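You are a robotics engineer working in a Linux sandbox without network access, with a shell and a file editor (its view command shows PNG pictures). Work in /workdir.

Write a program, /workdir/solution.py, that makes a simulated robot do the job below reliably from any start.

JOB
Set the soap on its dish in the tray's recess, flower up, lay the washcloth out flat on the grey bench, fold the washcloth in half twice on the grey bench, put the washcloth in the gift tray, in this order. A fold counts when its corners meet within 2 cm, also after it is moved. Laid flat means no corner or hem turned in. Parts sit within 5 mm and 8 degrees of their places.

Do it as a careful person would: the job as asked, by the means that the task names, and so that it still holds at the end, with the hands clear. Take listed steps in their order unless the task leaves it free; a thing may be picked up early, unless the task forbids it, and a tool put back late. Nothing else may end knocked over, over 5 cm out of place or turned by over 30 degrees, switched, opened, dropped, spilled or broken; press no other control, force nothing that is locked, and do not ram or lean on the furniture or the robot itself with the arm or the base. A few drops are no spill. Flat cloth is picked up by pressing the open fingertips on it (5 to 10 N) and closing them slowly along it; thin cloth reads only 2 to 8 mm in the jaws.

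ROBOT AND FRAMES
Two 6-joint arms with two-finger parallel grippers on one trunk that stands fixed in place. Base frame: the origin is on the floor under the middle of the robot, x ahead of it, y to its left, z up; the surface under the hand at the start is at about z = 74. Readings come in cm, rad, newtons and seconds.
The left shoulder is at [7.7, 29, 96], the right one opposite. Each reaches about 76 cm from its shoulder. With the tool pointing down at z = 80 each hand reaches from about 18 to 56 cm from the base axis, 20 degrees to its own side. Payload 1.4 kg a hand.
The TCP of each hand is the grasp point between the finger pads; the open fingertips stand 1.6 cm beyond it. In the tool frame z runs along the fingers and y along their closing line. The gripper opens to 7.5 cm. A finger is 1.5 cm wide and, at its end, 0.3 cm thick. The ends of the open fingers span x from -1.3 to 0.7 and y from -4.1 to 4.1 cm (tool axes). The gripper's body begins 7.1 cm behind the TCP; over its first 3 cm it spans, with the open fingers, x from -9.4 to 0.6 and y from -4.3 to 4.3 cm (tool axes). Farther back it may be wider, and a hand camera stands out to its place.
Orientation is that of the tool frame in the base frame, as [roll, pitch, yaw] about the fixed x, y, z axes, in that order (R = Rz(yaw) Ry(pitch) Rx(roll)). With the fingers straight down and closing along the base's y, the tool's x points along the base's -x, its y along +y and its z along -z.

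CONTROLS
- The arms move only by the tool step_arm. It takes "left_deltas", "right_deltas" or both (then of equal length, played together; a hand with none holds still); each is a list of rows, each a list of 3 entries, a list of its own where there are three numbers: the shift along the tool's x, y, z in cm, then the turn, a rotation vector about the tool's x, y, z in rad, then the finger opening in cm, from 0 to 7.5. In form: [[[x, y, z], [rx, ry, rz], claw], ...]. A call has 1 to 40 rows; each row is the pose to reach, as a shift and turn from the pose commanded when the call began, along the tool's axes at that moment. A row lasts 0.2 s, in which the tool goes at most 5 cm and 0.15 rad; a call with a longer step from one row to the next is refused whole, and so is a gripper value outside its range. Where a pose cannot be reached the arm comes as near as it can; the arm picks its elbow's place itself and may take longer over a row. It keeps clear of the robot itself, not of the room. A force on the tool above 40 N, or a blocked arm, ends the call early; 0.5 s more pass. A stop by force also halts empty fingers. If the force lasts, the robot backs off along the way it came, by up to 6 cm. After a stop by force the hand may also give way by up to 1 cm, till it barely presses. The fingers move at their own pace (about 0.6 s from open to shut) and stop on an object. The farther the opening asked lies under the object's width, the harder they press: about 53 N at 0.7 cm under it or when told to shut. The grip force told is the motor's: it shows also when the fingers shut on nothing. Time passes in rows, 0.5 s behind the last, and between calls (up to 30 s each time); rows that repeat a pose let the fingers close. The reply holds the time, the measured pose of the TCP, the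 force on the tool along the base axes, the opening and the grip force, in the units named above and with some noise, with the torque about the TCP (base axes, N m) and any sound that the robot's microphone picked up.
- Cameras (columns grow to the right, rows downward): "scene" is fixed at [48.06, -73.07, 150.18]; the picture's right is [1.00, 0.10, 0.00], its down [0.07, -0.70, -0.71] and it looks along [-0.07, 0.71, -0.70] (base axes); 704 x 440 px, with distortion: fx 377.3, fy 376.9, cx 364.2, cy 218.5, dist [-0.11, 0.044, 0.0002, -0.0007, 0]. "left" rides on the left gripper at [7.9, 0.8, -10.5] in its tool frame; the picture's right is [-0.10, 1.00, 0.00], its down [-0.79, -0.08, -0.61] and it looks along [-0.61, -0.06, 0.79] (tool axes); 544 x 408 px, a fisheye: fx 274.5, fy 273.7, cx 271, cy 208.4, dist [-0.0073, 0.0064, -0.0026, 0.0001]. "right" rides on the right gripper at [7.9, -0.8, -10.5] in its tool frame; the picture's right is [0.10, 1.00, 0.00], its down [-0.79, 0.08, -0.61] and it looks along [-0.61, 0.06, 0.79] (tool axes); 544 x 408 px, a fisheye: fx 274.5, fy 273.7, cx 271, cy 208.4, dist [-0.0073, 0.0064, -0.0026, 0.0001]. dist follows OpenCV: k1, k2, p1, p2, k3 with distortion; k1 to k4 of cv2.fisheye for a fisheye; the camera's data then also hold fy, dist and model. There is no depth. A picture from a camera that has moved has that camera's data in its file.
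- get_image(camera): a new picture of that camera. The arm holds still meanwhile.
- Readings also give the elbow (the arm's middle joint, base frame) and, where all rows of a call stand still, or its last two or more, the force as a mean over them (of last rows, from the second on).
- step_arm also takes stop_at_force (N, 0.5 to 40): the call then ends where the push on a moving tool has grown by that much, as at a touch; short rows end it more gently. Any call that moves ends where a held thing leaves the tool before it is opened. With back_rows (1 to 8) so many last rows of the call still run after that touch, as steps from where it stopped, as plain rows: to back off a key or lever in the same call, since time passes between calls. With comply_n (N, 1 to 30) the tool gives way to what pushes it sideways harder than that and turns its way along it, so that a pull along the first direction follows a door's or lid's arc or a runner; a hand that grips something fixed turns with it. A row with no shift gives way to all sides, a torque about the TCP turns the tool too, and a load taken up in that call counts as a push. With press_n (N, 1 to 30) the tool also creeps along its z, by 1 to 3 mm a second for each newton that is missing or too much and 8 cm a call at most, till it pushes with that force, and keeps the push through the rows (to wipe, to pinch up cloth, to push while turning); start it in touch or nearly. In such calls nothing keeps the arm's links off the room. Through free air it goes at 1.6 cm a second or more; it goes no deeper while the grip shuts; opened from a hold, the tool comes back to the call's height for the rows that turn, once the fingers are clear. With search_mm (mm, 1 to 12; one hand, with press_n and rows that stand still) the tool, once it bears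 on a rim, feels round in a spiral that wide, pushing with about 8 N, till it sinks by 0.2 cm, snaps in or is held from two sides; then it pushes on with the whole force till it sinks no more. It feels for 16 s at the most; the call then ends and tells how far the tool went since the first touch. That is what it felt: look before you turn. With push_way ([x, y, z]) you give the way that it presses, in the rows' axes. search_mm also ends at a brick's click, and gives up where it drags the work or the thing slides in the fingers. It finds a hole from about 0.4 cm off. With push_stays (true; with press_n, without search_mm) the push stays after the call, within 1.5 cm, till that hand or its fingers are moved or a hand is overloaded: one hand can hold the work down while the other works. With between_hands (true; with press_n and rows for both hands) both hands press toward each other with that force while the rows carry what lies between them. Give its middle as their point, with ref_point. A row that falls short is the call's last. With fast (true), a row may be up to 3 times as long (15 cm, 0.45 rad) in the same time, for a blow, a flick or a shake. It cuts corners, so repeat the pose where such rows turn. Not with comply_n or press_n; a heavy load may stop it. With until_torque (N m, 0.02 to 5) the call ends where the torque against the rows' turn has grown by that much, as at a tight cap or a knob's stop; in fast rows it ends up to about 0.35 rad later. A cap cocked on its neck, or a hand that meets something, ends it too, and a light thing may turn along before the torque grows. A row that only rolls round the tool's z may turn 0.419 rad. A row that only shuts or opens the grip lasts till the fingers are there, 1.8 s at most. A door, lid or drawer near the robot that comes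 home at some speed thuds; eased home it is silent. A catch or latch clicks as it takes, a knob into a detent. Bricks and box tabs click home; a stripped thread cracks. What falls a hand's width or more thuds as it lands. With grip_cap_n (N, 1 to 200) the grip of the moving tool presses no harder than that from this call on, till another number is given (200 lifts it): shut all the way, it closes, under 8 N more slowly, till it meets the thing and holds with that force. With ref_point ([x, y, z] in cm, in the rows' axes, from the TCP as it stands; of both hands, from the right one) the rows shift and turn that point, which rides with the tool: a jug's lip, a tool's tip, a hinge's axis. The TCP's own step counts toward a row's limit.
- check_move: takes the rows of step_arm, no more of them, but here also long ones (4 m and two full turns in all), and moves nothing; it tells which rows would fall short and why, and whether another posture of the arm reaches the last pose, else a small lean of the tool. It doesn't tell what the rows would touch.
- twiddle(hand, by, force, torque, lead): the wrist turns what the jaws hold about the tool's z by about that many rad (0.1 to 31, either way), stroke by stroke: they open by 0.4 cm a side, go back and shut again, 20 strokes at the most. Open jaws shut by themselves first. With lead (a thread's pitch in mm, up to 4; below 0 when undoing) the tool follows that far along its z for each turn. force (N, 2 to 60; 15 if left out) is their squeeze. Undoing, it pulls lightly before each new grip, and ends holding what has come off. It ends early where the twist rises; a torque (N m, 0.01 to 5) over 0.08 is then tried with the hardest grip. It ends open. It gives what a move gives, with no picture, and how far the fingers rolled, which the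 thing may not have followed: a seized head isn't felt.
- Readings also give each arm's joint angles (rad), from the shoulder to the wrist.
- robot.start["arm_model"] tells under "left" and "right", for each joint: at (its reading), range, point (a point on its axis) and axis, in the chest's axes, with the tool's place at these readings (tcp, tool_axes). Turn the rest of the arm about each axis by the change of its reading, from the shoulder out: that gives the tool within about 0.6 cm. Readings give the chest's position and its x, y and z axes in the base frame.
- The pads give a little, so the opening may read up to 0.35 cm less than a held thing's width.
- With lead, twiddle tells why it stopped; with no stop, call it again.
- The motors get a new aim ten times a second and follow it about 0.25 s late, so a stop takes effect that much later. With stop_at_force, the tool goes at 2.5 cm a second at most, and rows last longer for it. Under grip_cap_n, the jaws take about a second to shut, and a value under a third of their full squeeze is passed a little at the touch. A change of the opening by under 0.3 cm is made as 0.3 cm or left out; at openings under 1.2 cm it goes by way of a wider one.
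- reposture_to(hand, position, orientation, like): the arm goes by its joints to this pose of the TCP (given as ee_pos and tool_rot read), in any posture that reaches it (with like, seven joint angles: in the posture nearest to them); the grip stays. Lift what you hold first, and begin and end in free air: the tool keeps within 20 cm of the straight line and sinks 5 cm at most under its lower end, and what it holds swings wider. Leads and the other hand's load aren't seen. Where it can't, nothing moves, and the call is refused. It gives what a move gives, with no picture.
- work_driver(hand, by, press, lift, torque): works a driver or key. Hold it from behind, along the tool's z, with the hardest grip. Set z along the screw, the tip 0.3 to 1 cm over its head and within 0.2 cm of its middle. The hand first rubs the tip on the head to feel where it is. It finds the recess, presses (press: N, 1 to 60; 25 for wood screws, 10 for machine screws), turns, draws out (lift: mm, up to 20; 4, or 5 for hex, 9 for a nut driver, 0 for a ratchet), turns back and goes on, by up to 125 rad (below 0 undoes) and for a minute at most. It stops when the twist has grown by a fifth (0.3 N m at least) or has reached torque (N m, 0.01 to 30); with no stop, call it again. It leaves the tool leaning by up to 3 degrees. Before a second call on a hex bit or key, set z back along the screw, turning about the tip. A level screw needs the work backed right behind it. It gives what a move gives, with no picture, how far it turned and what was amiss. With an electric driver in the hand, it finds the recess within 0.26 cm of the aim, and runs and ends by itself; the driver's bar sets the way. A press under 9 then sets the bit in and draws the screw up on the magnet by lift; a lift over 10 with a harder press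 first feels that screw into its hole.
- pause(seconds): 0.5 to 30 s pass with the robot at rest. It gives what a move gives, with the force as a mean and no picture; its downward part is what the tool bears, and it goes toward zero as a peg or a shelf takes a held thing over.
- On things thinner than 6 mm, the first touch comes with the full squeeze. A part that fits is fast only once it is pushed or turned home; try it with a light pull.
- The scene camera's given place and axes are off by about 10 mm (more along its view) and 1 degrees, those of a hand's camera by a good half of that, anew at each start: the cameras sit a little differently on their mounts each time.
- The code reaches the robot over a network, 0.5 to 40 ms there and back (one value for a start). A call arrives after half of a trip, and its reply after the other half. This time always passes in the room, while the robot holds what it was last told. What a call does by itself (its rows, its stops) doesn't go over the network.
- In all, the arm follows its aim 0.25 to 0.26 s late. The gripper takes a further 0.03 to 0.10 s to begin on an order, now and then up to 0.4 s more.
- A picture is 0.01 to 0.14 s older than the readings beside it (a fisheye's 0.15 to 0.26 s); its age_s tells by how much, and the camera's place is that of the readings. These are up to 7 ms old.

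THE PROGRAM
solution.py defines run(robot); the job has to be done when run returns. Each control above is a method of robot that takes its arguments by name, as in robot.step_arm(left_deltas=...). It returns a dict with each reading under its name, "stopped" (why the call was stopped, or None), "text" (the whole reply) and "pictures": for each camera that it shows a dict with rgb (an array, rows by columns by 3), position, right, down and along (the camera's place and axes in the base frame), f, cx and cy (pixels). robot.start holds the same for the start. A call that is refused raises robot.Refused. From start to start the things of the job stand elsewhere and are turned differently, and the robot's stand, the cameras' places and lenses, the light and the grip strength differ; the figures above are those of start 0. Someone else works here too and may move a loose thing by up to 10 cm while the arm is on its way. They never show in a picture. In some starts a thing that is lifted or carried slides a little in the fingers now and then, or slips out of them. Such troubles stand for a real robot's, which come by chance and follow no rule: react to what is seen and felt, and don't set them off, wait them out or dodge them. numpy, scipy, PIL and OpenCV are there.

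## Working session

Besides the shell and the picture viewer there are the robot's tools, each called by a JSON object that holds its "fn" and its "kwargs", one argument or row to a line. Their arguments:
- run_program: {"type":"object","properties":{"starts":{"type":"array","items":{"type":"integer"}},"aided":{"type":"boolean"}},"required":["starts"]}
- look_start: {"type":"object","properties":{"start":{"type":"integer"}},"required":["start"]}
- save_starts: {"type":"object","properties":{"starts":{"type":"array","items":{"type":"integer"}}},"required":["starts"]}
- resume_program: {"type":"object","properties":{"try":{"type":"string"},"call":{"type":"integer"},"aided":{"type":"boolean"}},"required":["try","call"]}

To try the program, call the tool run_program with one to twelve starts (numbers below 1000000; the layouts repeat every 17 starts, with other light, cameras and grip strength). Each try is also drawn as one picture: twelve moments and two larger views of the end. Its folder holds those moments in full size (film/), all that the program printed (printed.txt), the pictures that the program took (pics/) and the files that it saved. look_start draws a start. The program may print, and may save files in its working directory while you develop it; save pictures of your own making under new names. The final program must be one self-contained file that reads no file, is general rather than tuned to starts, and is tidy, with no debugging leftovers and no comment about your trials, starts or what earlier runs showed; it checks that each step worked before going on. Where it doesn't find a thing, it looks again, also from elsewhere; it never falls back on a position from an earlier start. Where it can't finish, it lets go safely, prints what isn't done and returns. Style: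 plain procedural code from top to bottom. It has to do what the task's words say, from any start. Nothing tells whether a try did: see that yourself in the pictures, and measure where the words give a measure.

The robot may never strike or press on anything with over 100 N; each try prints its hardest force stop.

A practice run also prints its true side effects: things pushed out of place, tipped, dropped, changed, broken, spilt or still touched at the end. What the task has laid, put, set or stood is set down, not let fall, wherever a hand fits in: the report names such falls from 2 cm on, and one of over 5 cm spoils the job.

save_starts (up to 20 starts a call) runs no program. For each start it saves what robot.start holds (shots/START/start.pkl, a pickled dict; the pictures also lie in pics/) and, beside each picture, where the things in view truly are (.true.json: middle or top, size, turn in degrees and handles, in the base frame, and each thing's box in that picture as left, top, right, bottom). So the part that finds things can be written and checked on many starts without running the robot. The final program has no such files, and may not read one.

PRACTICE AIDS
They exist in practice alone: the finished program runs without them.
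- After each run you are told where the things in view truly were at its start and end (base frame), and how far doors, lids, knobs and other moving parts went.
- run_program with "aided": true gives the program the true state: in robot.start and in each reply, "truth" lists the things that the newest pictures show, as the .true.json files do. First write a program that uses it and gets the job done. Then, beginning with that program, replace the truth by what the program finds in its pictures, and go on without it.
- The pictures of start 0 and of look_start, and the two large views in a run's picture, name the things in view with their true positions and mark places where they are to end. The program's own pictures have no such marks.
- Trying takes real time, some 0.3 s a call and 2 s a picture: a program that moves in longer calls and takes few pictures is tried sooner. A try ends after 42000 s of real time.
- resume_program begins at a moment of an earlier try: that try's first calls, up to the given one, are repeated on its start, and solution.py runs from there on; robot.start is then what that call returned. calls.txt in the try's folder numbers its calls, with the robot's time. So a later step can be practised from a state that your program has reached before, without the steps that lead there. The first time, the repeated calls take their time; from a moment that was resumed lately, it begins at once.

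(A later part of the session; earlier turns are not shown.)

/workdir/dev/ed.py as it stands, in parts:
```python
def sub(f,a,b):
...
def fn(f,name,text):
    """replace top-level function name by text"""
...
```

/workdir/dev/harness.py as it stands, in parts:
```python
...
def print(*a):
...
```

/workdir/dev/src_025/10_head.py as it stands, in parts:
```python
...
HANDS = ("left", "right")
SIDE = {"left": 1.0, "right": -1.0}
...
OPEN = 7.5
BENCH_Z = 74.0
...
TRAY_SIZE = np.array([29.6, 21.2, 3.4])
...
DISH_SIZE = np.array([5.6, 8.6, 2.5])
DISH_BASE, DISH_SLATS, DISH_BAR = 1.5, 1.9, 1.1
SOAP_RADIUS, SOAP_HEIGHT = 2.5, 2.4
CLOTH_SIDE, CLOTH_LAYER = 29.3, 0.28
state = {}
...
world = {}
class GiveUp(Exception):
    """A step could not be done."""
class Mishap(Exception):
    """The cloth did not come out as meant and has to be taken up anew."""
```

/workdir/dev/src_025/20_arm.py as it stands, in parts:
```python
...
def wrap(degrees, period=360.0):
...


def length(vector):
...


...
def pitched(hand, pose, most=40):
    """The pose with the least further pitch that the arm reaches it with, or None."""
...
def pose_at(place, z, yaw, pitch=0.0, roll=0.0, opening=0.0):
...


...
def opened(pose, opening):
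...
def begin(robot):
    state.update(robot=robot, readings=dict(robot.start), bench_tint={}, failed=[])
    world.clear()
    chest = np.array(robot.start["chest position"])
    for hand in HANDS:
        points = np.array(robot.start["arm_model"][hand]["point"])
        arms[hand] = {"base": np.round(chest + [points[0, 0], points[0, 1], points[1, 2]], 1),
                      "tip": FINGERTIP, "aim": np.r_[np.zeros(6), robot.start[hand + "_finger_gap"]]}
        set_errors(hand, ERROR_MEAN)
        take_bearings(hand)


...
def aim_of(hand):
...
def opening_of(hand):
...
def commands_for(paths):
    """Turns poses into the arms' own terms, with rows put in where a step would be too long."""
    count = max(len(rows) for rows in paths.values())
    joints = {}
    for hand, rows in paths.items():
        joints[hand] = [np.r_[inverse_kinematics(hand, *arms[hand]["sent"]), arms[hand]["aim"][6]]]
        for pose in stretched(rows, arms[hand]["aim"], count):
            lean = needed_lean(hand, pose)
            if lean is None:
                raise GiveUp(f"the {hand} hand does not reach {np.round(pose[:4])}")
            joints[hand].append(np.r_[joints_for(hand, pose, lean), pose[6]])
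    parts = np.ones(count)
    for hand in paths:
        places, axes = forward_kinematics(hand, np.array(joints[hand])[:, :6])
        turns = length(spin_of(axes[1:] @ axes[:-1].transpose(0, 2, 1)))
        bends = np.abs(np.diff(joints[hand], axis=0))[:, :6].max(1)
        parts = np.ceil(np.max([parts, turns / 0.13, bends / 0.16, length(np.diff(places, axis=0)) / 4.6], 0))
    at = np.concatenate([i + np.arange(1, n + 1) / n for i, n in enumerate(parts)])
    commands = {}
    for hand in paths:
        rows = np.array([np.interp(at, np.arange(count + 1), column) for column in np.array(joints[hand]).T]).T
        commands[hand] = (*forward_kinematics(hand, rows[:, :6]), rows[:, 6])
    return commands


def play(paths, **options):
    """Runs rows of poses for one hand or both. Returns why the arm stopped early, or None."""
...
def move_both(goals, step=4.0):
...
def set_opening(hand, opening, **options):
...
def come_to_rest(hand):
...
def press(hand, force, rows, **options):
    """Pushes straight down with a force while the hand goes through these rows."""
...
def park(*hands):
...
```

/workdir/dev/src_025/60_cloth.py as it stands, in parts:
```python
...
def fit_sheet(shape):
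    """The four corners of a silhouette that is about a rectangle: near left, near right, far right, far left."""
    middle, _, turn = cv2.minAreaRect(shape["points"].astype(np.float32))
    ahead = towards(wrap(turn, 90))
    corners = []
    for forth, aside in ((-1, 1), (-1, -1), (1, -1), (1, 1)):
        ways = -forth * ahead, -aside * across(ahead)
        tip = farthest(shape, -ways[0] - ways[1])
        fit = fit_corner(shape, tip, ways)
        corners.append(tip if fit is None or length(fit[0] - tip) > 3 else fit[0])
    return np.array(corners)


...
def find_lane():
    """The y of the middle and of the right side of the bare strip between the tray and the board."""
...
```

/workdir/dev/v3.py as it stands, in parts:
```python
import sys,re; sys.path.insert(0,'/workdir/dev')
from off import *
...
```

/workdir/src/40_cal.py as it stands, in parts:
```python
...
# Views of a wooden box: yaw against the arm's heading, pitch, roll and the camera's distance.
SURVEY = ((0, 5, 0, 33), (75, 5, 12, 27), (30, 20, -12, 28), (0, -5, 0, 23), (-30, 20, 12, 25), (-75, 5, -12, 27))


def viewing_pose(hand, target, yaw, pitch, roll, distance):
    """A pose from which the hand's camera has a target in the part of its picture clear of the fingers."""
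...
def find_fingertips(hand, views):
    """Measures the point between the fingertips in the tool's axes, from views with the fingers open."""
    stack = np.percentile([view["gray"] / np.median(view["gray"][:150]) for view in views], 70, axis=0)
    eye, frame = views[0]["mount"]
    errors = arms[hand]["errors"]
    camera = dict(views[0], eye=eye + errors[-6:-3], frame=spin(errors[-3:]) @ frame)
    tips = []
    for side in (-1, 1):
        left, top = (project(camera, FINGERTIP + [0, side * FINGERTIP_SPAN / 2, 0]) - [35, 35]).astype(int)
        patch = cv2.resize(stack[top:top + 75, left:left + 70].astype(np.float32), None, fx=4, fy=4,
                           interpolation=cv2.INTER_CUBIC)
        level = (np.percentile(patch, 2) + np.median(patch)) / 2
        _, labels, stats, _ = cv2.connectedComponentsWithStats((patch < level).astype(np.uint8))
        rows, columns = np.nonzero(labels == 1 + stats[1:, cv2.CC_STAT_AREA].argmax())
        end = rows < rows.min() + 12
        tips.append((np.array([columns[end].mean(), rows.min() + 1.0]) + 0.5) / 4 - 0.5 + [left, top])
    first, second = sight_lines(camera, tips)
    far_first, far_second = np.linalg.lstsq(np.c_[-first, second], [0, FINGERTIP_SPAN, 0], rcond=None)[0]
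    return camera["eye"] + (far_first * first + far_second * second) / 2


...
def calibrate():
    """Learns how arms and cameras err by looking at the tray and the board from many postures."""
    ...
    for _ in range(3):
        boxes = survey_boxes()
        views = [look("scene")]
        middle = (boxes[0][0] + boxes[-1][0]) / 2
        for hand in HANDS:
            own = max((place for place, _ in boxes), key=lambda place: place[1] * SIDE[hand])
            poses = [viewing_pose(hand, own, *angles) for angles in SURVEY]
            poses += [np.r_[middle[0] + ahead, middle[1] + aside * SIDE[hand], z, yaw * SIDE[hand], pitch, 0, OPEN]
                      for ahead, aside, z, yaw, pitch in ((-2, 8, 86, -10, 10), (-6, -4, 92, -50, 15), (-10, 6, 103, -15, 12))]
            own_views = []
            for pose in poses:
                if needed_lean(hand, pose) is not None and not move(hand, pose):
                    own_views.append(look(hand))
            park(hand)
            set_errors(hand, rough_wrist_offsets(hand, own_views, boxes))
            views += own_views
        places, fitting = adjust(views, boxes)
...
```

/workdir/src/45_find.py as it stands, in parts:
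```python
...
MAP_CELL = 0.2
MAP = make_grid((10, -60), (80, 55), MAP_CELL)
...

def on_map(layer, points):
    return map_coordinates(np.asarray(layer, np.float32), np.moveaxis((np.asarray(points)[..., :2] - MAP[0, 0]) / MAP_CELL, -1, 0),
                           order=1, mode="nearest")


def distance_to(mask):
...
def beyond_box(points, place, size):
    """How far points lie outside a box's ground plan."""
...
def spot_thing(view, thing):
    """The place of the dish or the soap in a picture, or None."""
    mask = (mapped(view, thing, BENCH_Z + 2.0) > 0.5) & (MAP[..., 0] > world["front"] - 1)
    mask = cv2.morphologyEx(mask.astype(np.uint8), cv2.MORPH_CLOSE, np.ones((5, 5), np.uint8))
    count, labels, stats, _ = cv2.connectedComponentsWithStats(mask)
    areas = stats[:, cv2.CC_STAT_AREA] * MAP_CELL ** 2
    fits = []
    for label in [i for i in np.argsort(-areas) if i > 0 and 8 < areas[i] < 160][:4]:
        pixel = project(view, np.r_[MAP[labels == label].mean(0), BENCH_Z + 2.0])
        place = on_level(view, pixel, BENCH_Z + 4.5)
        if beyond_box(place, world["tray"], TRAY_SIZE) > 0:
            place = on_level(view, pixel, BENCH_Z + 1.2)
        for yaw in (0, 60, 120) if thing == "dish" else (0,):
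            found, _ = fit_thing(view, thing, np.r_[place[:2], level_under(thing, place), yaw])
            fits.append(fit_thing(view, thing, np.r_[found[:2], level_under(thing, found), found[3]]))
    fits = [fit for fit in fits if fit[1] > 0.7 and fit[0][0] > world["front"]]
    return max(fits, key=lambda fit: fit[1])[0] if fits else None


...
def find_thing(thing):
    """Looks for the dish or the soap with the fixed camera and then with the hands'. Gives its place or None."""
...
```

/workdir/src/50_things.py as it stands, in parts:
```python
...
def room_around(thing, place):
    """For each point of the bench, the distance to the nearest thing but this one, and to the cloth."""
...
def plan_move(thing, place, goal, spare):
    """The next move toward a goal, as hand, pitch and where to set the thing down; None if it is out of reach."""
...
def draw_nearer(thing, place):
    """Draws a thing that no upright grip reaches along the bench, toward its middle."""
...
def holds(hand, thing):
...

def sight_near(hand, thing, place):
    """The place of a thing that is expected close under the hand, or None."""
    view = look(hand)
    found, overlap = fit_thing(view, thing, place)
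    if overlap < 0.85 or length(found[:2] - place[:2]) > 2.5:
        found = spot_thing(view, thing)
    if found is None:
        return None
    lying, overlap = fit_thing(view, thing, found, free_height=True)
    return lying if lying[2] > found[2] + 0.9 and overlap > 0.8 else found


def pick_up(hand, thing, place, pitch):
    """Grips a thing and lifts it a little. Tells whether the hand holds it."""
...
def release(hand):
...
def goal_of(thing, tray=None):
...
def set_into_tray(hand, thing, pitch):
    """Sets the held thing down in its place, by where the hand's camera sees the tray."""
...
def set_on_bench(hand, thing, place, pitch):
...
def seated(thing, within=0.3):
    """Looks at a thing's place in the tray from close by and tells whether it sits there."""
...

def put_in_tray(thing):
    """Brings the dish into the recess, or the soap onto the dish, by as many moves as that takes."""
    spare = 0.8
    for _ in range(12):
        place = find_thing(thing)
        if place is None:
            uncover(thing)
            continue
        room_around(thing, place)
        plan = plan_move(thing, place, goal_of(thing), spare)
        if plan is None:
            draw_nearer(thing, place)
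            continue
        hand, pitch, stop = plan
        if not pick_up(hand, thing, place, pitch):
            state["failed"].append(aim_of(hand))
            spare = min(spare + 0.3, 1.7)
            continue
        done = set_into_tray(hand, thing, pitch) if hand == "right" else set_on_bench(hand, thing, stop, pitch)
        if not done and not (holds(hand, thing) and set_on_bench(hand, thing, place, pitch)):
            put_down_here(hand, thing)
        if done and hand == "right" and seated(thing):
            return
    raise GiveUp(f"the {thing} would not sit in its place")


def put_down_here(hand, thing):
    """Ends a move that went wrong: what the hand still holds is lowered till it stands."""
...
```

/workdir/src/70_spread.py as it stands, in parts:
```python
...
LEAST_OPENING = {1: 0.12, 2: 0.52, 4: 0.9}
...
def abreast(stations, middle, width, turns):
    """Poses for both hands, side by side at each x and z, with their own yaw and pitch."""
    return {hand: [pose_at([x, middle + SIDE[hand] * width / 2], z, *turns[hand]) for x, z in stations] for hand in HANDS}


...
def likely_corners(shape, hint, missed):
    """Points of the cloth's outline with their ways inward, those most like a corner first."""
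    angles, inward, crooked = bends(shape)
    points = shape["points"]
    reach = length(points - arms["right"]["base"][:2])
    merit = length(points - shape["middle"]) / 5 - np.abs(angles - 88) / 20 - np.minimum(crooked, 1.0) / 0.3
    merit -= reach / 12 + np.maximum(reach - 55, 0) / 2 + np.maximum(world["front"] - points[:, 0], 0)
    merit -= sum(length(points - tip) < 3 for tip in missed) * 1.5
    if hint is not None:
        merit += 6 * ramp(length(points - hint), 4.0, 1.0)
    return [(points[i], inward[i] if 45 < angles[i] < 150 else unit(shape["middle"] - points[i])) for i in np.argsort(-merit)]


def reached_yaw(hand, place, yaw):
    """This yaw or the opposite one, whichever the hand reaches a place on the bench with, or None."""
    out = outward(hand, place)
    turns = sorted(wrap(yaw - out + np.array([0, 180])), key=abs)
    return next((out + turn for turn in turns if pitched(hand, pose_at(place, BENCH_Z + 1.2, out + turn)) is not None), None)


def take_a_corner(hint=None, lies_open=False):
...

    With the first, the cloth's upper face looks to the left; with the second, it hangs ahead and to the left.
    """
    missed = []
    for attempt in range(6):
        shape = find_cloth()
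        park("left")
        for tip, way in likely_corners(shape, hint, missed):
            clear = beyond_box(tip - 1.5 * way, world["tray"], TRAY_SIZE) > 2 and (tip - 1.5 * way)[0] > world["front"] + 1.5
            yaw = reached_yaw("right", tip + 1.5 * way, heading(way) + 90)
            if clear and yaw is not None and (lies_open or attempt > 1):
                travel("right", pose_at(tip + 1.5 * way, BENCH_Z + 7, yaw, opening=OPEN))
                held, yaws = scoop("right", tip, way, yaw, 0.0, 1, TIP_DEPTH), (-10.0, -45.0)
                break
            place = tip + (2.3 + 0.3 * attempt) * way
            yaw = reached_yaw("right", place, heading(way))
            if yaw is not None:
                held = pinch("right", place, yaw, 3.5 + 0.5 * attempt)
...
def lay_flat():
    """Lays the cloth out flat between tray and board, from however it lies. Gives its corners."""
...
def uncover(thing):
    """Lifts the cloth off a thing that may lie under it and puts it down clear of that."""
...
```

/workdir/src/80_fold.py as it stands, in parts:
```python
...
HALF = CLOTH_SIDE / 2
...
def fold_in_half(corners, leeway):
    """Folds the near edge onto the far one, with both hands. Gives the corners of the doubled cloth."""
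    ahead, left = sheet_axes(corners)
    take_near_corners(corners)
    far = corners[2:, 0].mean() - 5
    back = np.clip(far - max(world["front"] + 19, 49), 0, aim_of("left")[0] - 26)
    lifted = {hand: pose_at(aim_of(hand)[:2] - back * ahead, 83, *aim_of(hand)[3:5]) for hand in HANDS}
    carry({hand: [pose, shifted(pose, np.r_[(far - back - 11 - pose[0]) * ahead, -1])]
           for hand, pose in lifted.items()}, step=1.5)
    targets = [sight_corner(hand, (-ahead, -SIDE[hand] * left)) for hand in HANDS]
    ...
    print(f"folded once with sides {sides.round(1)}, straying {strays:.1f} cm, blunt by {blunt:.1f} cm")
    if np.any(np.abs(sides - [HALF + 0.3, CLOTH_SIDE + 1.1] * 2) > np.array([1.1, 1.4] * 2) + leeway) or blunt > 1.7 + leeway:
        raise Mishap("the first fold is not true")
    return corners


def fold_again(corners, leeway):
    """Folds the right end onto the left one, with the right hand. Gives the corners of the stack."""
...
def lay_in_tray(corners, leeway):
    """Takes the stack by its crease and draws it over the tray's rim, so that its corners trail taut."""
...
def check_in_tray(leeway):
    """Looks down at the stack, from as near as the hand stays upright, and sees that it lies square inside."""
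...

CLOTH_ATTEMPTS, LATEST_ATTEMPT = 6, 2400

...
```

```bash
cd /workdir; cat > /tmp/e.py <<'E'
import sys,re; sys.path.insert(0,'/workdir/dev')
from ed import *
sub('10_head.py','DISH_BASE, DISH_SLATS, DISH_BAR = 1.5, 1.9, 1.1','DISH_SLATS, DISH_BAR = 1.9, 1.1')
sub('10_head.py','"""The cloth did not come out as meant and has to be taken up anew."""','"""A step did not come out as meant and has to be begun anew."""')
sub('20_arm.py','''        bends = np.abs(np.diff(joints[hand], axis=0))[:, :6].max(1)
        parts = np.ceil(np.max([parts, turns / 0.13, bends / 0.16,''','''        swings = np.abs(np.diff(joints[hand], axis=0))[:, :6].max(1)
        parts = np.ceil(np.max([parts, turns / 0.13, swings / 0.16,''')
sub('20_arm.py','raise GiveUp(f"the {hand} hand does not reach','raise Mishap(f"the {hand} hand does not reach')
sub('20_arm.py','bench_tint={}, failed=[])','bench_tint={})')
sub('45_find.py','count, labels, stats, _ =','_, labels, stats, _ =')
sub('60_cloth.py','middle, _, turn = cv2.minAreaRect(shape["points"].astype(np.float32))','turn = cv2.minAreaRect(shape["points"].astype(np.float32))[2]')
sub('40_cal.py','''(-75, 5, -12, 27))
''','''(-75, 5, -12, 27))
# Views of both boxes, from about their middle: ahead, to the hand's own side, height, yaw and pitch.
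OVERVIEWS = ((-2, 8, 86, -10, 10), (-6, -4, 92, -50, 15), (-10, 6, 103, -15, 12))
''')
sub('40_cal.py','pitch in ((-2, 8, 86, -10, 10), (-6, -4, 92, -50, 15), (-10, 6, 103, -15, 12))]','pitch in OVERVIEWS]')
fn('45_find.py','on_map','''
def on_map(layer, points):
    cells = (np.asarray(points)[..., :2] - MAP[0, 0]) / MAP_CELL
    return map_coordinates(np.asarray(layer, np.float32), np.moveaxis(cells, -1, 0), order=1, mode="nearest")
''')
sub('70_spread.py','''z, *turns[hand]) for x, z in stations] for hand in HANDS}''','''z, *turns[hand]) for x, z in stations]
            for hand in HANDS}''')
sub('70_spread.py','''- points[i])) for i in np.argsort(-merit)]''','''- points[i]))
            for i in np.argsort(-merit)]''')
sub('70_spread.py','''    turns = sorted(wrap(yaw - out + np.array([0, 180])), key=abs)
    return next((out + turn for turn in turns if pitched(hand, pose_at(place, BENCH_Z + 1.2, out + turn)) is not None), None)''','''    yaws = out + np.array(sorted(wrap(yaw - out + np.array([0, 180])), key=abs))
    return next((yaw for yaw in yaws if pitched(hand, pose_at(place, BENCH_Z + 1.2, yaw)) is not None), None)''')
sub('70_spread.py','''            clear = beyond_box(tip - 1.5 * way, world["tray"], TRAY_SIZE) > 2 and (tip - 1.5 * way)[0] > world["front"] + 1.5
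''','''            beside = tip - 1.5 * way
            clear = beyond_box(beside, world["tray"], TRAY_SIZE) > 2 and beside[0] > world["front"] + 1.5
''')
sub('80_fold.py','''    if np.any(np.abs(sides - [HALF + 0.3, CLOTH_SIDE + 1.1] * 2) > np.array([1.1, 1.4] * 2) + leeway) or blunt > 1.7 + leeway:
''','''    excess = np.abs(sides - [HALF + 0.3, CLOTH_SIDE + 1.1] * 2) - [1.1, 1.4, 1.1, 1.4]
    if max(*excess, blunt - 1.7) > leeway:
''')
s=open('src/50_things.py').read(); s=s[:s.index('def put_in_tray(')]+'''def put_down_here(hand):
    """Ends a move that went wrong: what the hand still holds is lowered till it stands."""
    if holds_solid(hand):
        press(hand, 3, [aim_of(hand)] * 30)
    release(hand)


def move_toward_tray(thing, place):
    """Makes the next move with the dish or the soap. Tells whether it then sits in its place."""
    room_around(thing, place)
    plan = plan_move(thing, place, goal_of(thing), spare=min(0.8 + 0.3 * len(state["failed"]), 1.7))
    if plan is None:
        draw_nearer(thing, place)
        return False
    hand, pitch, stop = plan
    if not pick_up(hand, thing, place, pitch):
        state["failed"].append(aim_of(hand))
        return False
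    done = set_into_tray(hand, thing, pitch) if hand == "right" else set_on_bench(hand, thing, stop, pitch)
    if not done and not (holds(hand, thing) and set_on_bench(hand, thing, place, pitch)):
        put_down_here(hand)
    return done and hand == "right" and seated(thing)
'''
open('src/50_things.py','w').write(s)
sub('50_things.py','''def sight_near(''','''def holds_solid(hand):
    return aim_of(hand)[6] == 0 and opening_of(hand) > 2.2


def sight_near(''')
s=open('src/80_fold.py').read(); s=s[:s.index('CLOTH_ATTEMPTS, LATEST_ATTEMPT')]+'''THING_MOVES, CLOTH_ATTEMPTS, LATEST_ATTEMPT = 14, 6, 2400


def free_hands():
    """Lowers what the hands still hold to the bench, lets go and draws them back."""
    for hand in filter(holds_solid, HANDS):
        put_down_here(hand)
    holding = [hand for hand in HANDS if LEAST_OPENING[1] < opening_of(hand) <= 2.2]
    for hand in HANDS:
        if hand not in holding:
            set_opening(hand, OPEN)
            park(hand)
    if holding:
        middle = find_lane()[0]
        width = min(length(aim_of("left")[:2] - aim_of("right")[:2]) - 3, 24) if len(holding) == 2 else 0.0
        for z in (max(aim_of(holding[0])[2], 88), BENCH_Z + 3):
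            goals = {hand: pose_at([world["front"] + 16, middle + SIDE[hand] * width / 2], z, *aim_of(hand)[3:5])
                     for hand in holding}
            for _ in range(3):
                if not move_both(goals, step=2.0):
                    break
                come_to_rest(holding[0])
        play({hand: [opened(aim_of(hand), OPEN)] * 3 for hand in holding})
        park(*holding)


def put_in_tray(thing):
    """Brings the dish into the recess, or the soap onto the dish, by as many moves as that takes."""
    state["failed"] = []
    for _ in range(THING_MOVES):
        try:
            place = find_thing(thing)
            if place is None:
                uncover(thing)
            elif move_toward_tray(thing, place):
                return
        except Mishap as mishap:
            print(f"starting over with the {thing}: {mishap}")
            free_hands()
    raise GiveUp(f"the {thing} would not sit in its place")


def pack_cloth():
    """Spreads, folds and packs the cloth, and starts over where a check fails; each time a little less strictly."""
    for attempt in range(CLOTH_ATTEMPTS):
        leeway = 0.2 * attempt
        try:
            corners = fold_in_half(lay_flat(), leeway)
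            lay_in_tray(fold_again(corners, leeway), leeway)
            return
        except Mishap as mishap:
            print(f"starting over with the washcloth: {mishap}")
            free_hands()
        if state["readings"]["time_s"] > LATEST_ATTEMPT:
            break
    raise GiveUp("the washcloth would not come out right")


def do_job(to_do):
    """Does the steps in their order, striking each from the list, and at last sees that the soap has stayed put."""
    calibrate()
    put_in_tray("dish")
    to_do.pop(0)
    put_in_tray("soap")
    soap = to_do.pop(0)
    pack_cloth()
    cloth = to_do.pop(0)
    if not seated("soap", within=0.55):
        to_do += [soap, cloth]
        put_in_tray("soap")
        to_do.pop(0)
        check_in_tray(leeway=1.0)
        to_do.pop(0)


def run(robot):
    begin(robot)
    to_do = ["dish in the recess", "soap on the dish, flower up", "washcloth laid flat, folded twice and in the tray"]
    try:
        try:
            do_job(to_do)
        finally:
            free_hands()
    except (GiveUp, Mishap, robot.Refused) as trouble:
        print(f"stopped: {trouble}")
    print("not done: " + "; ".join(to_do) if to_do else "all done")
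'''
open('src/80_fold.py','w').write(s)
E
python3 /tmp/e.py; python3 dev/mk.py; python3 dev/lint.py; grep -n "GiveUp" solution.py
```

```text
unused run
2005 lines
48:class GiveUp(Exception):
751:        raise GiveUp("the tray was not found")
779:        raise GiveUp("the cameras' views of the tray do not agree")
1070:        raise GiveUp(f"the {thing} is out of reach")
1247:        raise GiveUp("the soap does not lie flower up")
1403:    raise GiveUp("the washcloth was not found")
1887:        raise GiveUp("the tray is out of reach")
1959:    raise GiveUp(f"the {thing} would not sit in its place")
1975:    raise GiveUp("the washcloth would not come out right")
2003:    except (GiveUp, Mishap, robot.Refused) as trouble:
```

```bash
cd /workdir; cp -r src dev/src_029; md5sum solution.py
```

```text
22a3d77865bb141e8d5640f8d156afd9  solution.py
```

{"fn": "run_program", "kwargs": {
  "starts": [301,302,303,304,305,306,307,308,309,310,311,312]
}}

```text
start 301: the program ran to its end; ended at 741 s after 450 calls; force stops 0; side effects: none; picture: runs/029_start301/film.png
truly, at the start (base frame, cm): wooden gift tray middle [52.8, -29.3, 75.7], turned 175.0 degrees; soap dish middle [41.0, 24.6, 75.2], turned 29.0 degrees; round soap middle [55.2, -9.3, 75.2], turned -111.0 degrees; washcloth middle [52.5, 0.2, 76.4], its own corners [[55.6, 6.0, 74.3], [46.8, 1.0, 74.3], [48.8, -15.3, 74.3], [61.9, 6.5, 74.4]], 32% lying open; grey bench top [73.5, 1.5, 74.0], turned -90.0 degrees; gift tray top [57.0, -29.7, 74.6], turned 175.0 degrees; dish board middle [55.6, 36.2, 74.4], turned -78.0 degrees
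truly, at the end (base frame, cm): wooden gift tray middle [52.8, -29.4, 75.7], turned 175.0 degrees; soap dish middle [42.6, -28.6, 78.0], turned 176.0 degrees; round soap middle [42.5, -28.4, 79.9], turned -121.0 degrees; washcloth middle [57.2, -29.3, 76.0], its own corners [[65.1, -22.9, 76.0], [65.0, -24.1, 76.8], [65.0, -23.0, 74.9], [65.2, -23.3, 75.5]], 25% lying open; grey bench top [73.5, 1.5, 74.0], turned -90.0 degrees; gift tray top [57.0, -29.7, 74.6], turned 175.0 degrees; dish board middle [55.6, 36.2, 74.4], turned -78.0 degrees
the dish is 0.03, -0.12 cm from its place
the soap is -0.02, 0.18 cm from its place
the cloth trails 27.3 cm
the cloth trails 36.2 cm
the next corner makes 92 degrees, 26.3 cm from the held one
laid out with sides [29.6 29.5 25.3 29.8], straying 3.2 cm, blunt by 0.4 cm
laid out with sides [29.5 27.6 27.  29.9], straying 2.8 cm, blunt by 0.4 cm
laid out with sides [29.6 30.1 28.6 29.8], straying 0.9 cm, blunt by 0.7 cm
folded once with sides [15.  30.7 15.1 30.4], straying 0.7 cm, blunt by 0.8 cm
folded twice with sides [15.4 15.  15.8 15.7] and corners 1.3 cm apart
laid in with sides [15.9 14.7 16.4 14.9], straying 0.7 cm, blunt by 1.1 cm
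the soap is -0.01, 0.16 cm from its place
all done

start 302: the program ran to its end; ended at 528 s after 320 calls; force stops 0; side effects: none; picture: runs/029_start302/film.png
truly, at the start (base frame, cm): wooden gift tray middle [47.0, -36.0, 75.7], turned -174.0 degrees; soap dish middle [45.1, 31.4, 76.1], turned -5.0 degrees; round soap middle [43.1, 7.5, 75.2], turned -98.0 degrees; washcloth middle [42.6, -9.8, 76.5], its own corners [[45.6, -3.9, 74.3], [36.8, -9.0, 74.3], [39.0, -25.2, 74.3], [48.5, -3.6, 74.3]], 31% lying open; grey bench top [63.5, -8.5, 74.0], turned -90.0 degrees; gift tray top [51.2, -35.5, 74.6], turned -174.0 degrees; dish board middle [44.7, 26.5, 74.4], turned -95.0 degrees
truly, at the end (base frame, cm): wooden gift tray middle [47.0, -35.9, 75.7], turned -174.0 degrees; soap dish middle [36.9, -36.9, 78.0], turned -174.0 degrees; round soap middle [36.7, -37.2, 79.9], turned -96.0 degrees; washcloth middle [51.1, -35.3, 75.9], its own corners [[57.5, -27.9, 74.9], [57.0, -27.8, 75.5], [57.8, -27.5, 76.0], [58.2, -28.5, 76.8]], 26% lying open; grey bench top [63.5, -8.5, 74.0], turned -90.0 degrees; gift tray top [51.2, -35.5, 74.6], turned -174.0 degrees; dish board middle [44.7, 26.5, 74.4], turned -95.0 degrees
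the dish is 0.12, 0.06 cm from its place
the soap is -0.11, -0.14 cm from its place
the cloth trails 35.4 cm
the next corner makes 93 degrees, 26.3 cm from the held one
laid out with sides [29.7 28.6 28.9 30. ], straying 0.8 cm, blunt by 0.4 cm
laid out with sides [29.5 29.6 29.6 30. ], straying 0.5 cm, blunt by 0.4 cm
folded once with sides [14.8 30.  14.4 30.5], straying 0.4 cm, blunt by 0.6 cm
folded twice with sides [16.2 14.4 15.8 15.5] and corners 1.3 cm apart
laid in with sides [16.5 14.  15.9 15.5], straying 0.8 cm, blunt by 1.0 cm
the soap is -0.12, -0.12 cm from its place
all done

start 303: the program ran to its end; ended at 677 s after 423 calls; force stops 0; side effects: none; picture: runs/029_start303/film.png
truly, at the start (base frame, cm): wooden gift tray middle [50.7, -36.1, 75.7], turned -172.0 degrees; soap dish middle [63.9, 6.8, 75.2], turned -166.0 degrees; round soap middle [34.2, -3.4, 75.2], turned -62.0 degrees; washcloth middle [47.6, -9.8, 76.5], its own corners [[50.6, -3.9, 74.3], [41.8, -9.0, 74.3], [44.0, -25.2, 74.3], [53.5, -3.6, 74.3]], 31% lying open; grey bench top [68.5, -8.5, 74.0], turned -90.0 degrees; gift tray top [54.9, -35.5, 74.6], turned -172.0 degrees; dish board middle [47.6, 24.5, 74.4], turned -71.0 degrees
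truly, at the end (base frame, cm): wooden gift tray middle [50.7, -36.1, 75.7], turned -172.0 degrees; soap dish middle [40.5, -37.3, 78.0], turned -173.0 degrees; round soap middle [40.7, -37.4, 79.9], turned -58.0 degrees; washcloth middle [54.5, -35.4, 75.9], its own corners [[61.0, -28.0, 74.9], [61.0, -27.9, 75.5], [60.7, -27.4, 76.0], [61.4, -28.6, 77.0]], 26% lying open; grey bench top [68.5, -8.5, 74.0], turned -90.0 degrees; gift tray top [54.9, -35.5, 74.6], turned -172.0 degrees; dish board middle [47.6, 24.5, 74.4], turned -71.0 degrees
the dish is 0.16, 0.33 cm from its place
the dish is -0.05, 0.01 cm from its place
the soap is 0.19, -0.02 cm from its place
the cloth trails 35.7 cm
the next corner makes 95 degrees, 25.8 cm from the held one
laid out with sides [29.5 29.1 28.9 30.1], straying 0.7 cm, blunt by 0.5 cm
laid out with sides [29.7 29.5 29.4 30.1], straying 0.6 cm, blunt by 0.5 cm
folded once with sides [15.1 30.4 14.8 30.2], straying 0.7 cm, blunt by 0.8 cm
folded twice with sides [15.9 14.9 15.8 15.6] and corners 1.4 cm apart
laid in with sides [16.1 14.7 16.1 15.5], straying 0.9 cm, blunt by 1.2 cm
the soap is 0.16, -0.02 cm from its place
all done

start 304: the program ran to its end; ended at 525 s after 319 calls; force stops 0; side effects: none; picture: runs/029_start304/film.png
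truly, at the start (base frame, cm): wooden gift tray middle [47.9, -33.1, 75.7], turned 169.0 degrees; soap dish middle [47.6, 32.2, 76.1], turned -29.0 degrees; round soap middle [58.5, -4.0, 75.2], turned 144.0 degrees; washcloth middle [42.6, -4.8, 76.5], its own corners [[45.6, 1.1, 74.3], [36.8, -4.0, 74.3], [39.0, -20.2, 74.3], [48.5, 1.4, 74.3]], 31% lying open; grey bench top [63.5, -3.5, 74.0], turned -90.0 degrees; gift tray top [52.0, -33.9, 74.6], turned 169.0 degrees; dish board middle [45.2, 27.9, 74.4], turned -119.0 degrees
truly, at the end (base frame, cm): wooden gift tray middle [47.9, -33.1, 75.7], turned 169.0 degrees; soap dish middle [37.9, -31.1, 78.0], turned -10.0 degrees; round soap middle [37.6, -31.3, 79.9], turned 145.0 degrees; washcloth middle [51.8, -33.5, 75.9], its own corners [[60.0, -28.0, 74.9], [59.6, -27.7, 75.5], [60.7, -28.1, 76.0], [60.6, -29.2, 76.9]], 27% lying open; grey bench top [63.5, -3.5, 74.0], turned -90.0 degrees; gift tray top [52.0, -33.9, 74.6], turned 169.0 degrees; dish board middle [45.2, 27.9, 74.4], turned -119.0 degrees
the dish is 0.08, 0.09 cm from its place
the soap is -0.14, -0.09 cm from its place
the cloth trails 37.0 cm
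the next corner makes 94 degrees, 26.3 cm from the held one
laid out with sides [29.4 29.3 29.2 30.1], straying 0.7 cm, blunt by 0.5 cm
laid out with sides [29.6 29.9 29.6 30.2], straying 0.5 cm, blunt by 0.5 cm
folded once with sides [14.7 29.9 14.6 30.7], straying 0.5 cm, blunt by 0.8 cm
folded twice with sides [16.5 14.4 15.9 15.4] and corners 1.7 cm apart
laid in with sides [16.9 14.7 16.3 15. ], straying 0.7 cm, blunt by 1.0 cm
the soap is -0.16, -0.11 cm from its place
all done

start 305: the program ran to its end; ended at 1022 s after 592 calls; force stops 0; side effects: none; picture: runs/029_start305/film.png
truly, at the start (base frame, cm): wooden gift tray middle [49.1, -26.6, 75.7], turned -179.0 degrees; soap dish middle [28.8, 25.5, 75.2], turned 97.0 degrees; round soap middle [37.6, 16.2, 75.2], turned 106.0 degrees; washcloth middle [42.6, 0.2, 76.5], its own corners [[45.6, 6.1, 74.3], [36.8, 1.0, 74.3], [39.0, -15.2, 74.3], [48.5, 6.4, 74.3]], 31% lying open; grey bench top [63.5, 1.5, 74.0], turned -90.0 degrees; gift tray top [53.3, -26.5, 74.6], turned -179.0 degrees; dish board middle [44.6, 32.7, 74.4], turned -100.0 degrees
truly, at the end (base frame, cm): wooden gift tray middle [49.1, -26.6, 75.7], turned -179.0 degrees; soap dish middle [38.9, -26.6, 78.0], turned 1.0 degrees; round soap middle [38.9, -26.7, 79.9], turned 108.0 degrees; washcloth middle [53.3, -26.1, 75.9], its own corners [[60.1, -18.6, 74.9], [59.9, -18.8, 75.5], [60.6, -19.3, 76.0], [61.3, -20.7, 77.0]], 26% lying open; grey bench top [63.5, 1.5, 74.0], turned -90.0 degrees; gift tray top [53.3, -26.5, 74.6], turned -179.0 degrees; dish board middle [44.6, 32.7, 74.4], turned -100.0 degrees
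the dish is 0.14, 0.08 cm from its place
the soap is 0.10, 0.04 cm from its place
the cloth trails 25.7 cm
the cloth trails 29.1 cm
the cloth trails 35.3 cm
the next corner makes 94 degrees, 23.5 cm from the held one
laid out with sides [29.7 27.2 31.6 18.8], straying 0.8 cm, blunt by 1.0 cm
laid out with sides [29.7 26.7 30.6 18.9], straying 0.5 cm, blunt by 0.5 cm
starting over with the washcloth: the washcloth did not come to lie flat
the cloth trails 29.0 cm
the cloth trails 35.3 cm
the next corner makes 93 degrees, 26.6 cm from the held one
laid out with sides [29.3 28.5 29.5 30.2], straying 0.6 cm, blunt by 0.5 cm
laid out with sides [29.4 29.9 29.6 29.8], straying 0.6 cm, blunt by 0.5 cm
folded once with sides [14.5 30.  14.6 30.6], straying 0.4 cm, blunt by 0.6 cm
folded twice with sides [15.8 15.1 16.  15.4] and corners 1.9 cm apart
laid in with sides [17.3 14.7 16.3 14.4], straying 1.2 cm, blunt by 1.5 cm
the soap is 0.10, 0.04 cm from its place
all done

start 306: the program ran to its end; ended at 605 s after 373 calls; force stops 0; side effects: none; picture: runs/029_start306/film.png
truly, at the start (base frame, cm): wooden gift tray middle [55.9, -31.4, 75.7], turned 173.0 degrees; soap dish middle [54.0, 34.5, 76.1], turned -3.0 degrees; round soap middle [48.8, 8.3, 75.2], turned -11.0 degrees; washcloth middle [52.7, -4.7, 76.4], its own corners [[55.6, 1.1, 74.3], [46.8, -4.0, 74.3], [49.0, -19.6, 75.3], [58.9, 1.4, 74.3]], 31% lying open; grey bench top [73.5, -3.5, 74.0], turned -90.0 degrees; gift tray top [60.1, -31.9, 74.6], turned 173.0 degrees; dish board middle [53.7, 29.5, 74.4], turned -93.0 degrees
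truly, at the end (base frame, cm): wooden gift tray middle [55.9, -31.5, 75.7], turned 173.0 degrees; soap dish middle [45.8, -30.3, 78.0], turned 173.0 degrees; round soap middle [45.7, -30.2, 79.9], turned -9.0 degrees; washcloth middle [60.7, -31.8, 75.9], its own corners [[68.6, -25.3, 74.9], [68.3, -25.1, 75.5], [68.3, -25.1, 76.1], [67.7, -25.9, 77.1]], 25% lying open; grey bench top [73.5, -3.5, 74.0], turned -90.0 degrees; gift tray top [60.1, -32.0, 74.6], turned 173.0 degrees; dish board middle [53.7, 29.5, 74.4], turned -93.0 degrees
the dish is 0.08, -0.04 cm from its place
the soap is 0.01, 0.08 cm from its place
the cloth trails 34.9 cm
the next corner makes 94 degrees, 26.0 cm from the held one
laid out with sides [29.3 27.7 28.9 30.4], straying 1.0 cm, blunt by 1.5 cm
laid out with sides [29.6 29.4 29.4 30.3], straying 0.6 cm, blunt by 0.5 cm
folded once with sides [15.  31.  15.3 30.1], straying 0.9 cm, blunt by 0.8 cm
folded twice with sides [14.8 15.1 16.  15.6] and corners 1.9 cm apart
laid in with sides [15.8 14.6 17.3 14.9], straying 0.8 cm, blunt by 1.2 cm
the soap is 0.02, 0.09 cm from its place
all done

start 307: the program ran to its end; ended at 514 s after 317 calls; force stops 0; side effects: none; picture: runs/029_start307/film.png
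truly, at the start (base frame, cm): wooden gift tray middle [48.1, -35.5, 75.7], turned -165.0 degrees; soap dish middle [41.1, 28.8, 76.1], turned 26.0 degrees; round soap middle [43.8, 6.3, 75.2], turned -45.0 degrees; washcloth middle [47.6, -9.8, 76.5], its own corners [[50.6, -3.9, 74.3], [41.8, -9.0, 74.3], [44.0, -25.2, 74.3], [53.5, -3.6, 74.3]], 31% lying open; grey bench top [68.5, -8.5, 74.0], turned -90.0 degrees; gift tray top [52.2, -34.4, 74.6], turned -165.0 degrees; dish board middle [43.3, 24.3, 74.4], turned -64.0 degrees
truly, at the end (base frame, cm): wooden gift tray middle [48.2, -35.6, 75.7], turned -165.0 degrees; soap dish middle [38.3, -38.0, 78.0], turned 15.0 degrees; round soap middle [38.1, -38.3, 79.9], turned -45.0 degrees; washcloth middle [52.0, -34.4, 75.9], its own corners [[57.4, -26.4, 74.9], [56.9, -26.4, 75.5], [57.8, -25.7, 75.9], [58.1, -26.8, 76.9]], 26% lying open; grey bench top [68.5, -8.5, 74.0], turned -90.0 degrees; gift tray top [52.2, -34.6, 74.6], turned -165.0 degrees; dish board middle [43.3, 24.3, 74.4], turned -64.0 degrees
the dish is 0.12, 0.09 cm from its place
the soap is -0.17, -0.13 cm from its place
the cloth trails 36.6 cm
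the next corner makes 101 degrees, 25.6 cm from the held one
laid out with sides [29.6 28.9 29.3 30.1], straying 0.7 cm, blunt by 0.5 cm
laid out with sides [29.5 29.7 29.8 30.1], straying 0.5 cm, blunt by 0.5 cm
folded once with sides [14.7 30.1 14.8 30.7], straying 0.5 cm, blunt by 0.7 cm
folded twice with sides [16.1 14.4 15.8 15.5] and corners 1.3 cm apart
laid in with sides [16.5 15.  15.5 15.7], straying 1.4 cm, blunt by 1.8 cm
the soap is -0.17, -0.12 cm from its place
all done

start 308: the program ran to its end; ended at 545 s after 344 calls; force stops 0; side effects: none; picture: runs/029_start308/film.png
truly, at the start (base frame, cm): wooden gift tray middle [38.9, -30.8, 75.7], turned -178.0 degrees; soap dish middle [24.8, 25.7, 75.2], turned 171.0 degrees; round soap middle [33.8, 10.5, 75.2], turned 24.0 degrees; washcloth middle [37.7, -4.7, 76.4], its own corners [[40.6, 1.1, 74.3], [31.8, -4.0, 74.3], [34.0, -20.1, 74.3], [43.7, 1.4, 74.3]], 31% lying open; grey bench top [58.5, -3.5, 74.0], turned -90.0 degrees; gift tray top [43.1, -30.7, 74.6], turned -178.0 degrees; dish board middle [37.6, 27.9, 74.4], turned -90.0 degrees
truly, at the end (base frame, cm): wooden gift tray middle [38.9, -30.7, 75.7], turned -179.0 degrees; soap dish middle [28.8, -30.8, 78.0], turned 1.0 degrees; round soap middle [28.6, -31.0, 79.9], turned 51.0 degrees; washcloth middle [43.1, -31.3, 75.9], its own corners [[49.8, -23.5, 74.9], [49.3, -23.2, 75.5], [48.8, -22.9, 76.0], [48.5, -24.3, 77.1]], 26% lying open; grey bench top [58.5, -3.5, 74.0], turned -90.0 degrees; gift tray top [43.1, -30.6, 74.6], turned -179.0 degrees; dish board middle [37.6, 27.9, 74.4], turned -90.0 degrees
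the dish is 0.14, 0.05 cm from its place
the soap is -0.04, -0.05 cm from its place
the cloth trails 31.5 cm
the next corner makes 93 degrees, 24.7 cm from the held one
laid out with sides [30.  27.9 28.4 30.4], straying 0.8 cm, blunt by 0.5 cm
laid out with sides [30.2 29.7 29.1 30.2], straying 0.7 cm, blunt by 0.4 cm
folded once with sides [15.  30.5 15.  30.4], straying 0.7 cm, blunt by 0.8 cm
folded twice with sides [14.8 14.8 15.9 16.2] and corners 2.1 cm apart
laid in with sides [14.6 14.6 15.8 16. ], straying 0.7 cm, blunt by 0.8 cm
the soap is -0.03, -0.03 cm from its place
all done

start 309: the program ran to its end; ended at 589 s after 373 calls; force stops 0; side effects: none; picture: runs/029_start309/film.png
truly, at the start (base frame, cm): wooden gift tray middle [47.1, -32.5, 75.7], turned 165.0 degrees; soap dish middle [45.6, 32.5, 76.1], turned -3.0 degrees; round soap middle [30.7, 21.0, 75.2], turned -85.0 degrees; washcloth middle [42.7, -4.7, 76.4], its own corners [[45.6, 1.1, 74.3], [36.8, -4.0, 74.3], [39.1, -19.0, 75.8], [48.8, 1.6, 74.3]], 31% lying open; grey bench top [63.5, -3.5, 74.0], turned -90.0 degrees; gift tray top [51.2, -33.6, 74.6], turned 165.0 degrees; dish board middle [45.3, 27.5, 74.4], turned -93.0 degrees
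truly, at the end (base frame, cm): wooden gift tray middle [47.1, -32.5, 75.7], turned 165.0 degrees; soap dish middle [37.4, -29.7, 78.0], turned -15.0 degrees; round soap middle [37.3, -29.7, 79.9], turned -76.0 degrees; washcloth middle [51.9, -32.7, 75.9], its own corners [[61.1, -26.8, 74.9], [60.4, -28.6, 75.5], [60.9, -28.6, 76.0], [60.1, -29.4, 76.9]], 26% lying open; grey bench top [63.5, -3.5, 74.0], turned -90.0 degrees; gift tray top [51.2, -33.6, 74.6], turned 165.0 degrees; dish board middle [47.3, 25.8, 74.4], turned -90.0 degrees
the dish is 0.10, 0.07 cm from its place
the soap is 0.06, 0.10 cm from its place
the cloth trails 33.5 cm
the next corner makes 94 degrees, 25.5 cm from the held one
laid out with sides [29.7 28.9 29.  30.1], straying 0.8 cm, blunt by 0.5 cm
laid out with sides [29.6 29.6 29.3 30.2], straying 0.5 cm, blunt by 0.6 cm
folded once with sides [14.9 30.2 15.  29.9], straying 0.8 cm, blunt by 1.0 cm
folded twice with sides [15.4 15.2 15.9 15.7] and corners 1.2 cm apart
laid in with sides [15.5 14.5 15.9 15.2], straying 1.0 cm, blunt by 1.3 cm
the soap is 0.05, 0.09 cm from its place
all done

start 310: the program ran to its end; ended at 563 s after 345 calls; force stops 0; side effects: none; picture: runs/029_start310/film.png
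truly, at the start (base frame, cm): wooden gift tray middle [47.8, -22.1, 75.7], turned 168.0 degrees; soap dish middle [34.8, 17.0, 75.2], turned 14.0 degrees; round soap middle [57.7, 13.0, 75.2], turned -32.0 degrees; washcloth middle [47.7, 5.2, 76.4], its own corners [[50.6, 11.1, 74.3], [41.8, 6.0, 74.3], [44.1, -10.1, 74.3], [53.6, 11.4, 74.3]], 31% lying open; grey bench top [68.5, 6.5, 74.0], turned -90.0 degrees; gift tray top [51.9, -23.0, 74.6], turned 168.0 degrees; dish board middle [49.6, 40.5, 74.4], turned -87.0 degrees
truly, at the end (base frame, cm): wooden gift tray middle [47.8, -22.1, 75.7], turned 168.0 degrees; soap dish middle [37.9, -19.7, 78.0], turned 168.0 degrees; round soap middle [37.9, -19.8, 79.9], turned -25.0 degrees; washcloth middle [51.5, -23.7, 75.9], its own corners [[58.6, -17.2, 74.9], [58.5, -17.0, 75.4], [59.4, -17.3, 75.9], [59.0, -18.1, 77.2]], 25% lying open; grey bench top [68.5, 6.5, 74.0], turned -90.0 degrees; gift tray top [51.9, -23.0, 74.6], turned 168.0 degrees; dish board middle [49.6, 40.5, 74.4], turned -87.0 degrees
the dish is 0.08, 0.09 cm from its place
the soap is 0.11, 0.01 cm from its place
the cloth trails 37.0 cm
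the next corner makes 95 degrees, 25.1 cm from the held one
laid out with sides [29.5 28.  28.3 30.1], straying 0.8 cm, blunt by 0.5 cm
laid out with sides [29.4 28.9 28.9 30.1], straying 0.6 cm, blunt by 0.5 cm
folded once with sides [14.8 30.7 14.2 29.9], straying 0.8 cm, blunt by 0.7 cm
folded twice with sides [15.7 14.2 16.  15.2] and corners 1.4 cm apart
laid in with sides [16.  13.9 15.7 14.9], straying 0.8 cm, blunt by 1.0 cm
the soap is 0.10, 0.02 cm from its place
all done

start 311: the program ran to its end; ended at 890 s after 516 calls; force stops 0; side effects: none; picture: runs/029_start311/film.png
truly, at the start (base frame, cm): wooden gift tray middle [47.5, -31.5, 75.7], turned -180.0 degrees; soap dish middle [33.9, 2.8, 75.2], turned -65.0 degrees; round soap middle [45.5, 14.5, 75.2], turned 127.0 degrees; washcloth middle [47.6, 0.2, 76.5], its own corners [[50.6, 6.1, 74.3], [41.8, 1.0, 74.3], [44.0, -15.2, 74.3], [53.5, 6.4, 74.3]], 31% lying open; grey bench top [68.5, 1.5, 74.0], turned -90.0 degrees; gift tray top [51.7, -31.5, 74.6], turned -180.0 degrees; dish board middle [43.2, 34.8, 74.4], turned -84.0 degrees
truly, at the end (base frame, cm): wooden gift tray middle [47.5, -31.5, 75.7], turned 180.0 degrees; soap dish middle [37.3, -31.3, 78.0], turned 1.0 degrees; round soap middle [37.2, -31.3, 79.9], turned 134.0 degrees; washcloth middle [51.7, -31.9, 75.9], its own corners [[59.4, -24.8, 76.3], [58.8, -25.3, 75.5], [58.8, -25.3, 74.9], [59.0, -25.6, 77.0]], 26% lying open; grey bench top [68.5, 1.5, 74.0], turned -90.0 degrees; gift tray top [51.7, -31.5, 74.6], turned 180.0 degrees; dish board middle [43.2, 34.8, 74.4], turned -84.0 degrees
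the dish is 0.09, 0.03 cm from its place
the soap is 0.01, 0.10 cm from its place
the cloth trails 36.8 cm
the next corner makes 94 degrees, 24.7 cm from the held one
laid out with sides [30.  27.8 28.  29.9], straying 0.9 cm, blunt by 0.8 cm
laid out with sides [29.9 29.5 29.2 29.8], straying 0.6 cm, blunt by 0.5 cm
folded once with sides [14.8 30.  15.2 30.1], straying 0.6 cm, blunt by 0.8 cm
folded twice with sides [15.3 13.7 15.9 16.2] and corners 2.7 cm apart
starting over with the washcloth: the second fold is not true
the cloth trails 13.3 cm
the cloth trails 35.6 cm
the next corner makes 88 degrees, 28.0 cm from the held one
laid out with sides [29.6 28.9 28.9 30.1], straying 0.7 cm, blunt by 0.4 cm
laid out with sides [29.6 29.8 29.7 30. ], straying 0.7 cm, blunt by 0.4 cm
folded once with sides [15.  30.2 15.  30.4], straying 0.7 cm, blunt by 1.0 cm
folded twice with sides [15.7 14.8 16.2 15.4] and corners 1.0 cm apart
laid in with sides [15.9 15.1 16.6 14.8], straying 0.9 cm, blunt by 1.3 cm
the soap is 0.01, 0.08 cm from its place
all done

start 312: the program ran to its end; ended at 539 s after 329 calls; force stops 0; side effects: none; picture: runs/029_start312/film.png
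truly, at the start (base frame, cm): wooden gift tray middle [57.9, -40.1, 75.7], turned -172.0 degrees; soap dish middle [40.2, 8.6, 75.2], turned -4.0 degrees; round soap middle [40.2, -2.3, 75.2], turned -119.0 degrees; washcloth middle [52.6, -14.8, 76.5], its own corners [[55.6, -9.0, 74.3], [46.8, -14.0, 74.3], [49.0, -30.2, 74.3], [58.5, -8.6, 74.3]], 31% lying open; grey bench top [73.5, -13.5, 74.0], turned -90.0 degrees; gift tray top [62.1, -39.6, 74.6], turned -172.0 degrees; dish board middle [55.6, 19.5, 74.4], turned -114.0 degrees
truly, at the end (base frame, cm): wooden gift tray middle [58.0, -40.1, 75.7], turned -172.0 degrees; soap dish middle [47.9, -41.3, 78.0], turned 8.0 degrees; round soap middle [48.0, -41.4, 79.9], turned -114.0 degrees; washcloth middle [62.2, -39.0, 76.0], its own corners [[68.3, -30.7, 74.9], [68.1, -31.5, 75.5], [68.3, -31.2, 76.0], [68.8, -32.3, 77.1]], 25% lying open; grey bench top [73.5, -13.5, 74.0], turned -90.0 degrees; gift tray top [62.2, -39.5, 74.6], turned -172.0 degrees; dish board middle [55.6, 19.5, 74.4], turned -114.0 degrees
starting over with the dish: the right hand does not reach [ 48. -42.  79.  98.]
the dish is 0.12, 0.09 cm from its place
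the soap is 0.15, 0.00 cm from its place
the cloth trails 36.8 cm
the next corner makes 94 degrees, 26.1 cm from the held one
laid out with sides [29.1 28.1 28.6 30.2], straying 0.8 cm, blunt by 0.5 cm
laid out with sides [29.5 29.8 29.5 30. ], straying 0.4 cm, blunt by 0.5 cm
folded once with sides [14.9 30.5 14.8 30.3], straying 0.4 cm, blunt by 0.6 cm
folded twice with sides [15.9 14.2 15.9 15.7] and corners 1.3 cm apart
laid in with sides [17.2 13.7 16.7 14.6], straying 1.1 cm, blunt by 1.2 cm
the soap is 0.15, -0.01 cm from its place
all done
```

```bash
cd /workdir
ls runs/029_start309 runs/029_start309/pics | tail -32; cat runs/029_start309/pics/$(ls runs/029_start309/pics | grep json | tail -1) | head -c 1200; tail -5 runs/029_start309/calls.txt | cut -c1-300
```

```text
317_left.json
317_left.png
324_right.json
324_right.png
330_left.json
330_left.png
332_right.json
332_right.png
347_left.json
347_left.png
349_right.json
349_right.png
354_right.json
354_right.png
366_left.json
366_left.png
380_left.json
380_left.png
382_left.json
382_left.png
386_left.json
386_left.png
388_right.json
388_right.png
391_scene.json
391_scene.png
405_right.json
405_right.png
408_right.json
408_right.png
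411_right.json
411_right.png
{"position": [33.66, -34.24, 98.52], "right": [-0.7597, 0.6501, -0.0144], "down": [0.4408, 0.5309, 0.7238], "along": [0.4782, 0.5435, -0.6899], "f": 274.5, "cx": 271.0, "cy": 208.4, "fy": 273.7, "dist": [-0.0073, 0.0064, -0.0026, 0.0001], "model": "fisheye", "age_s": 0.188}369 584.2 s pause
370 584.2 s get_image
371 585.2 s step_arm
372 586.0 s step_arm
373 589.3 s step_arm
```

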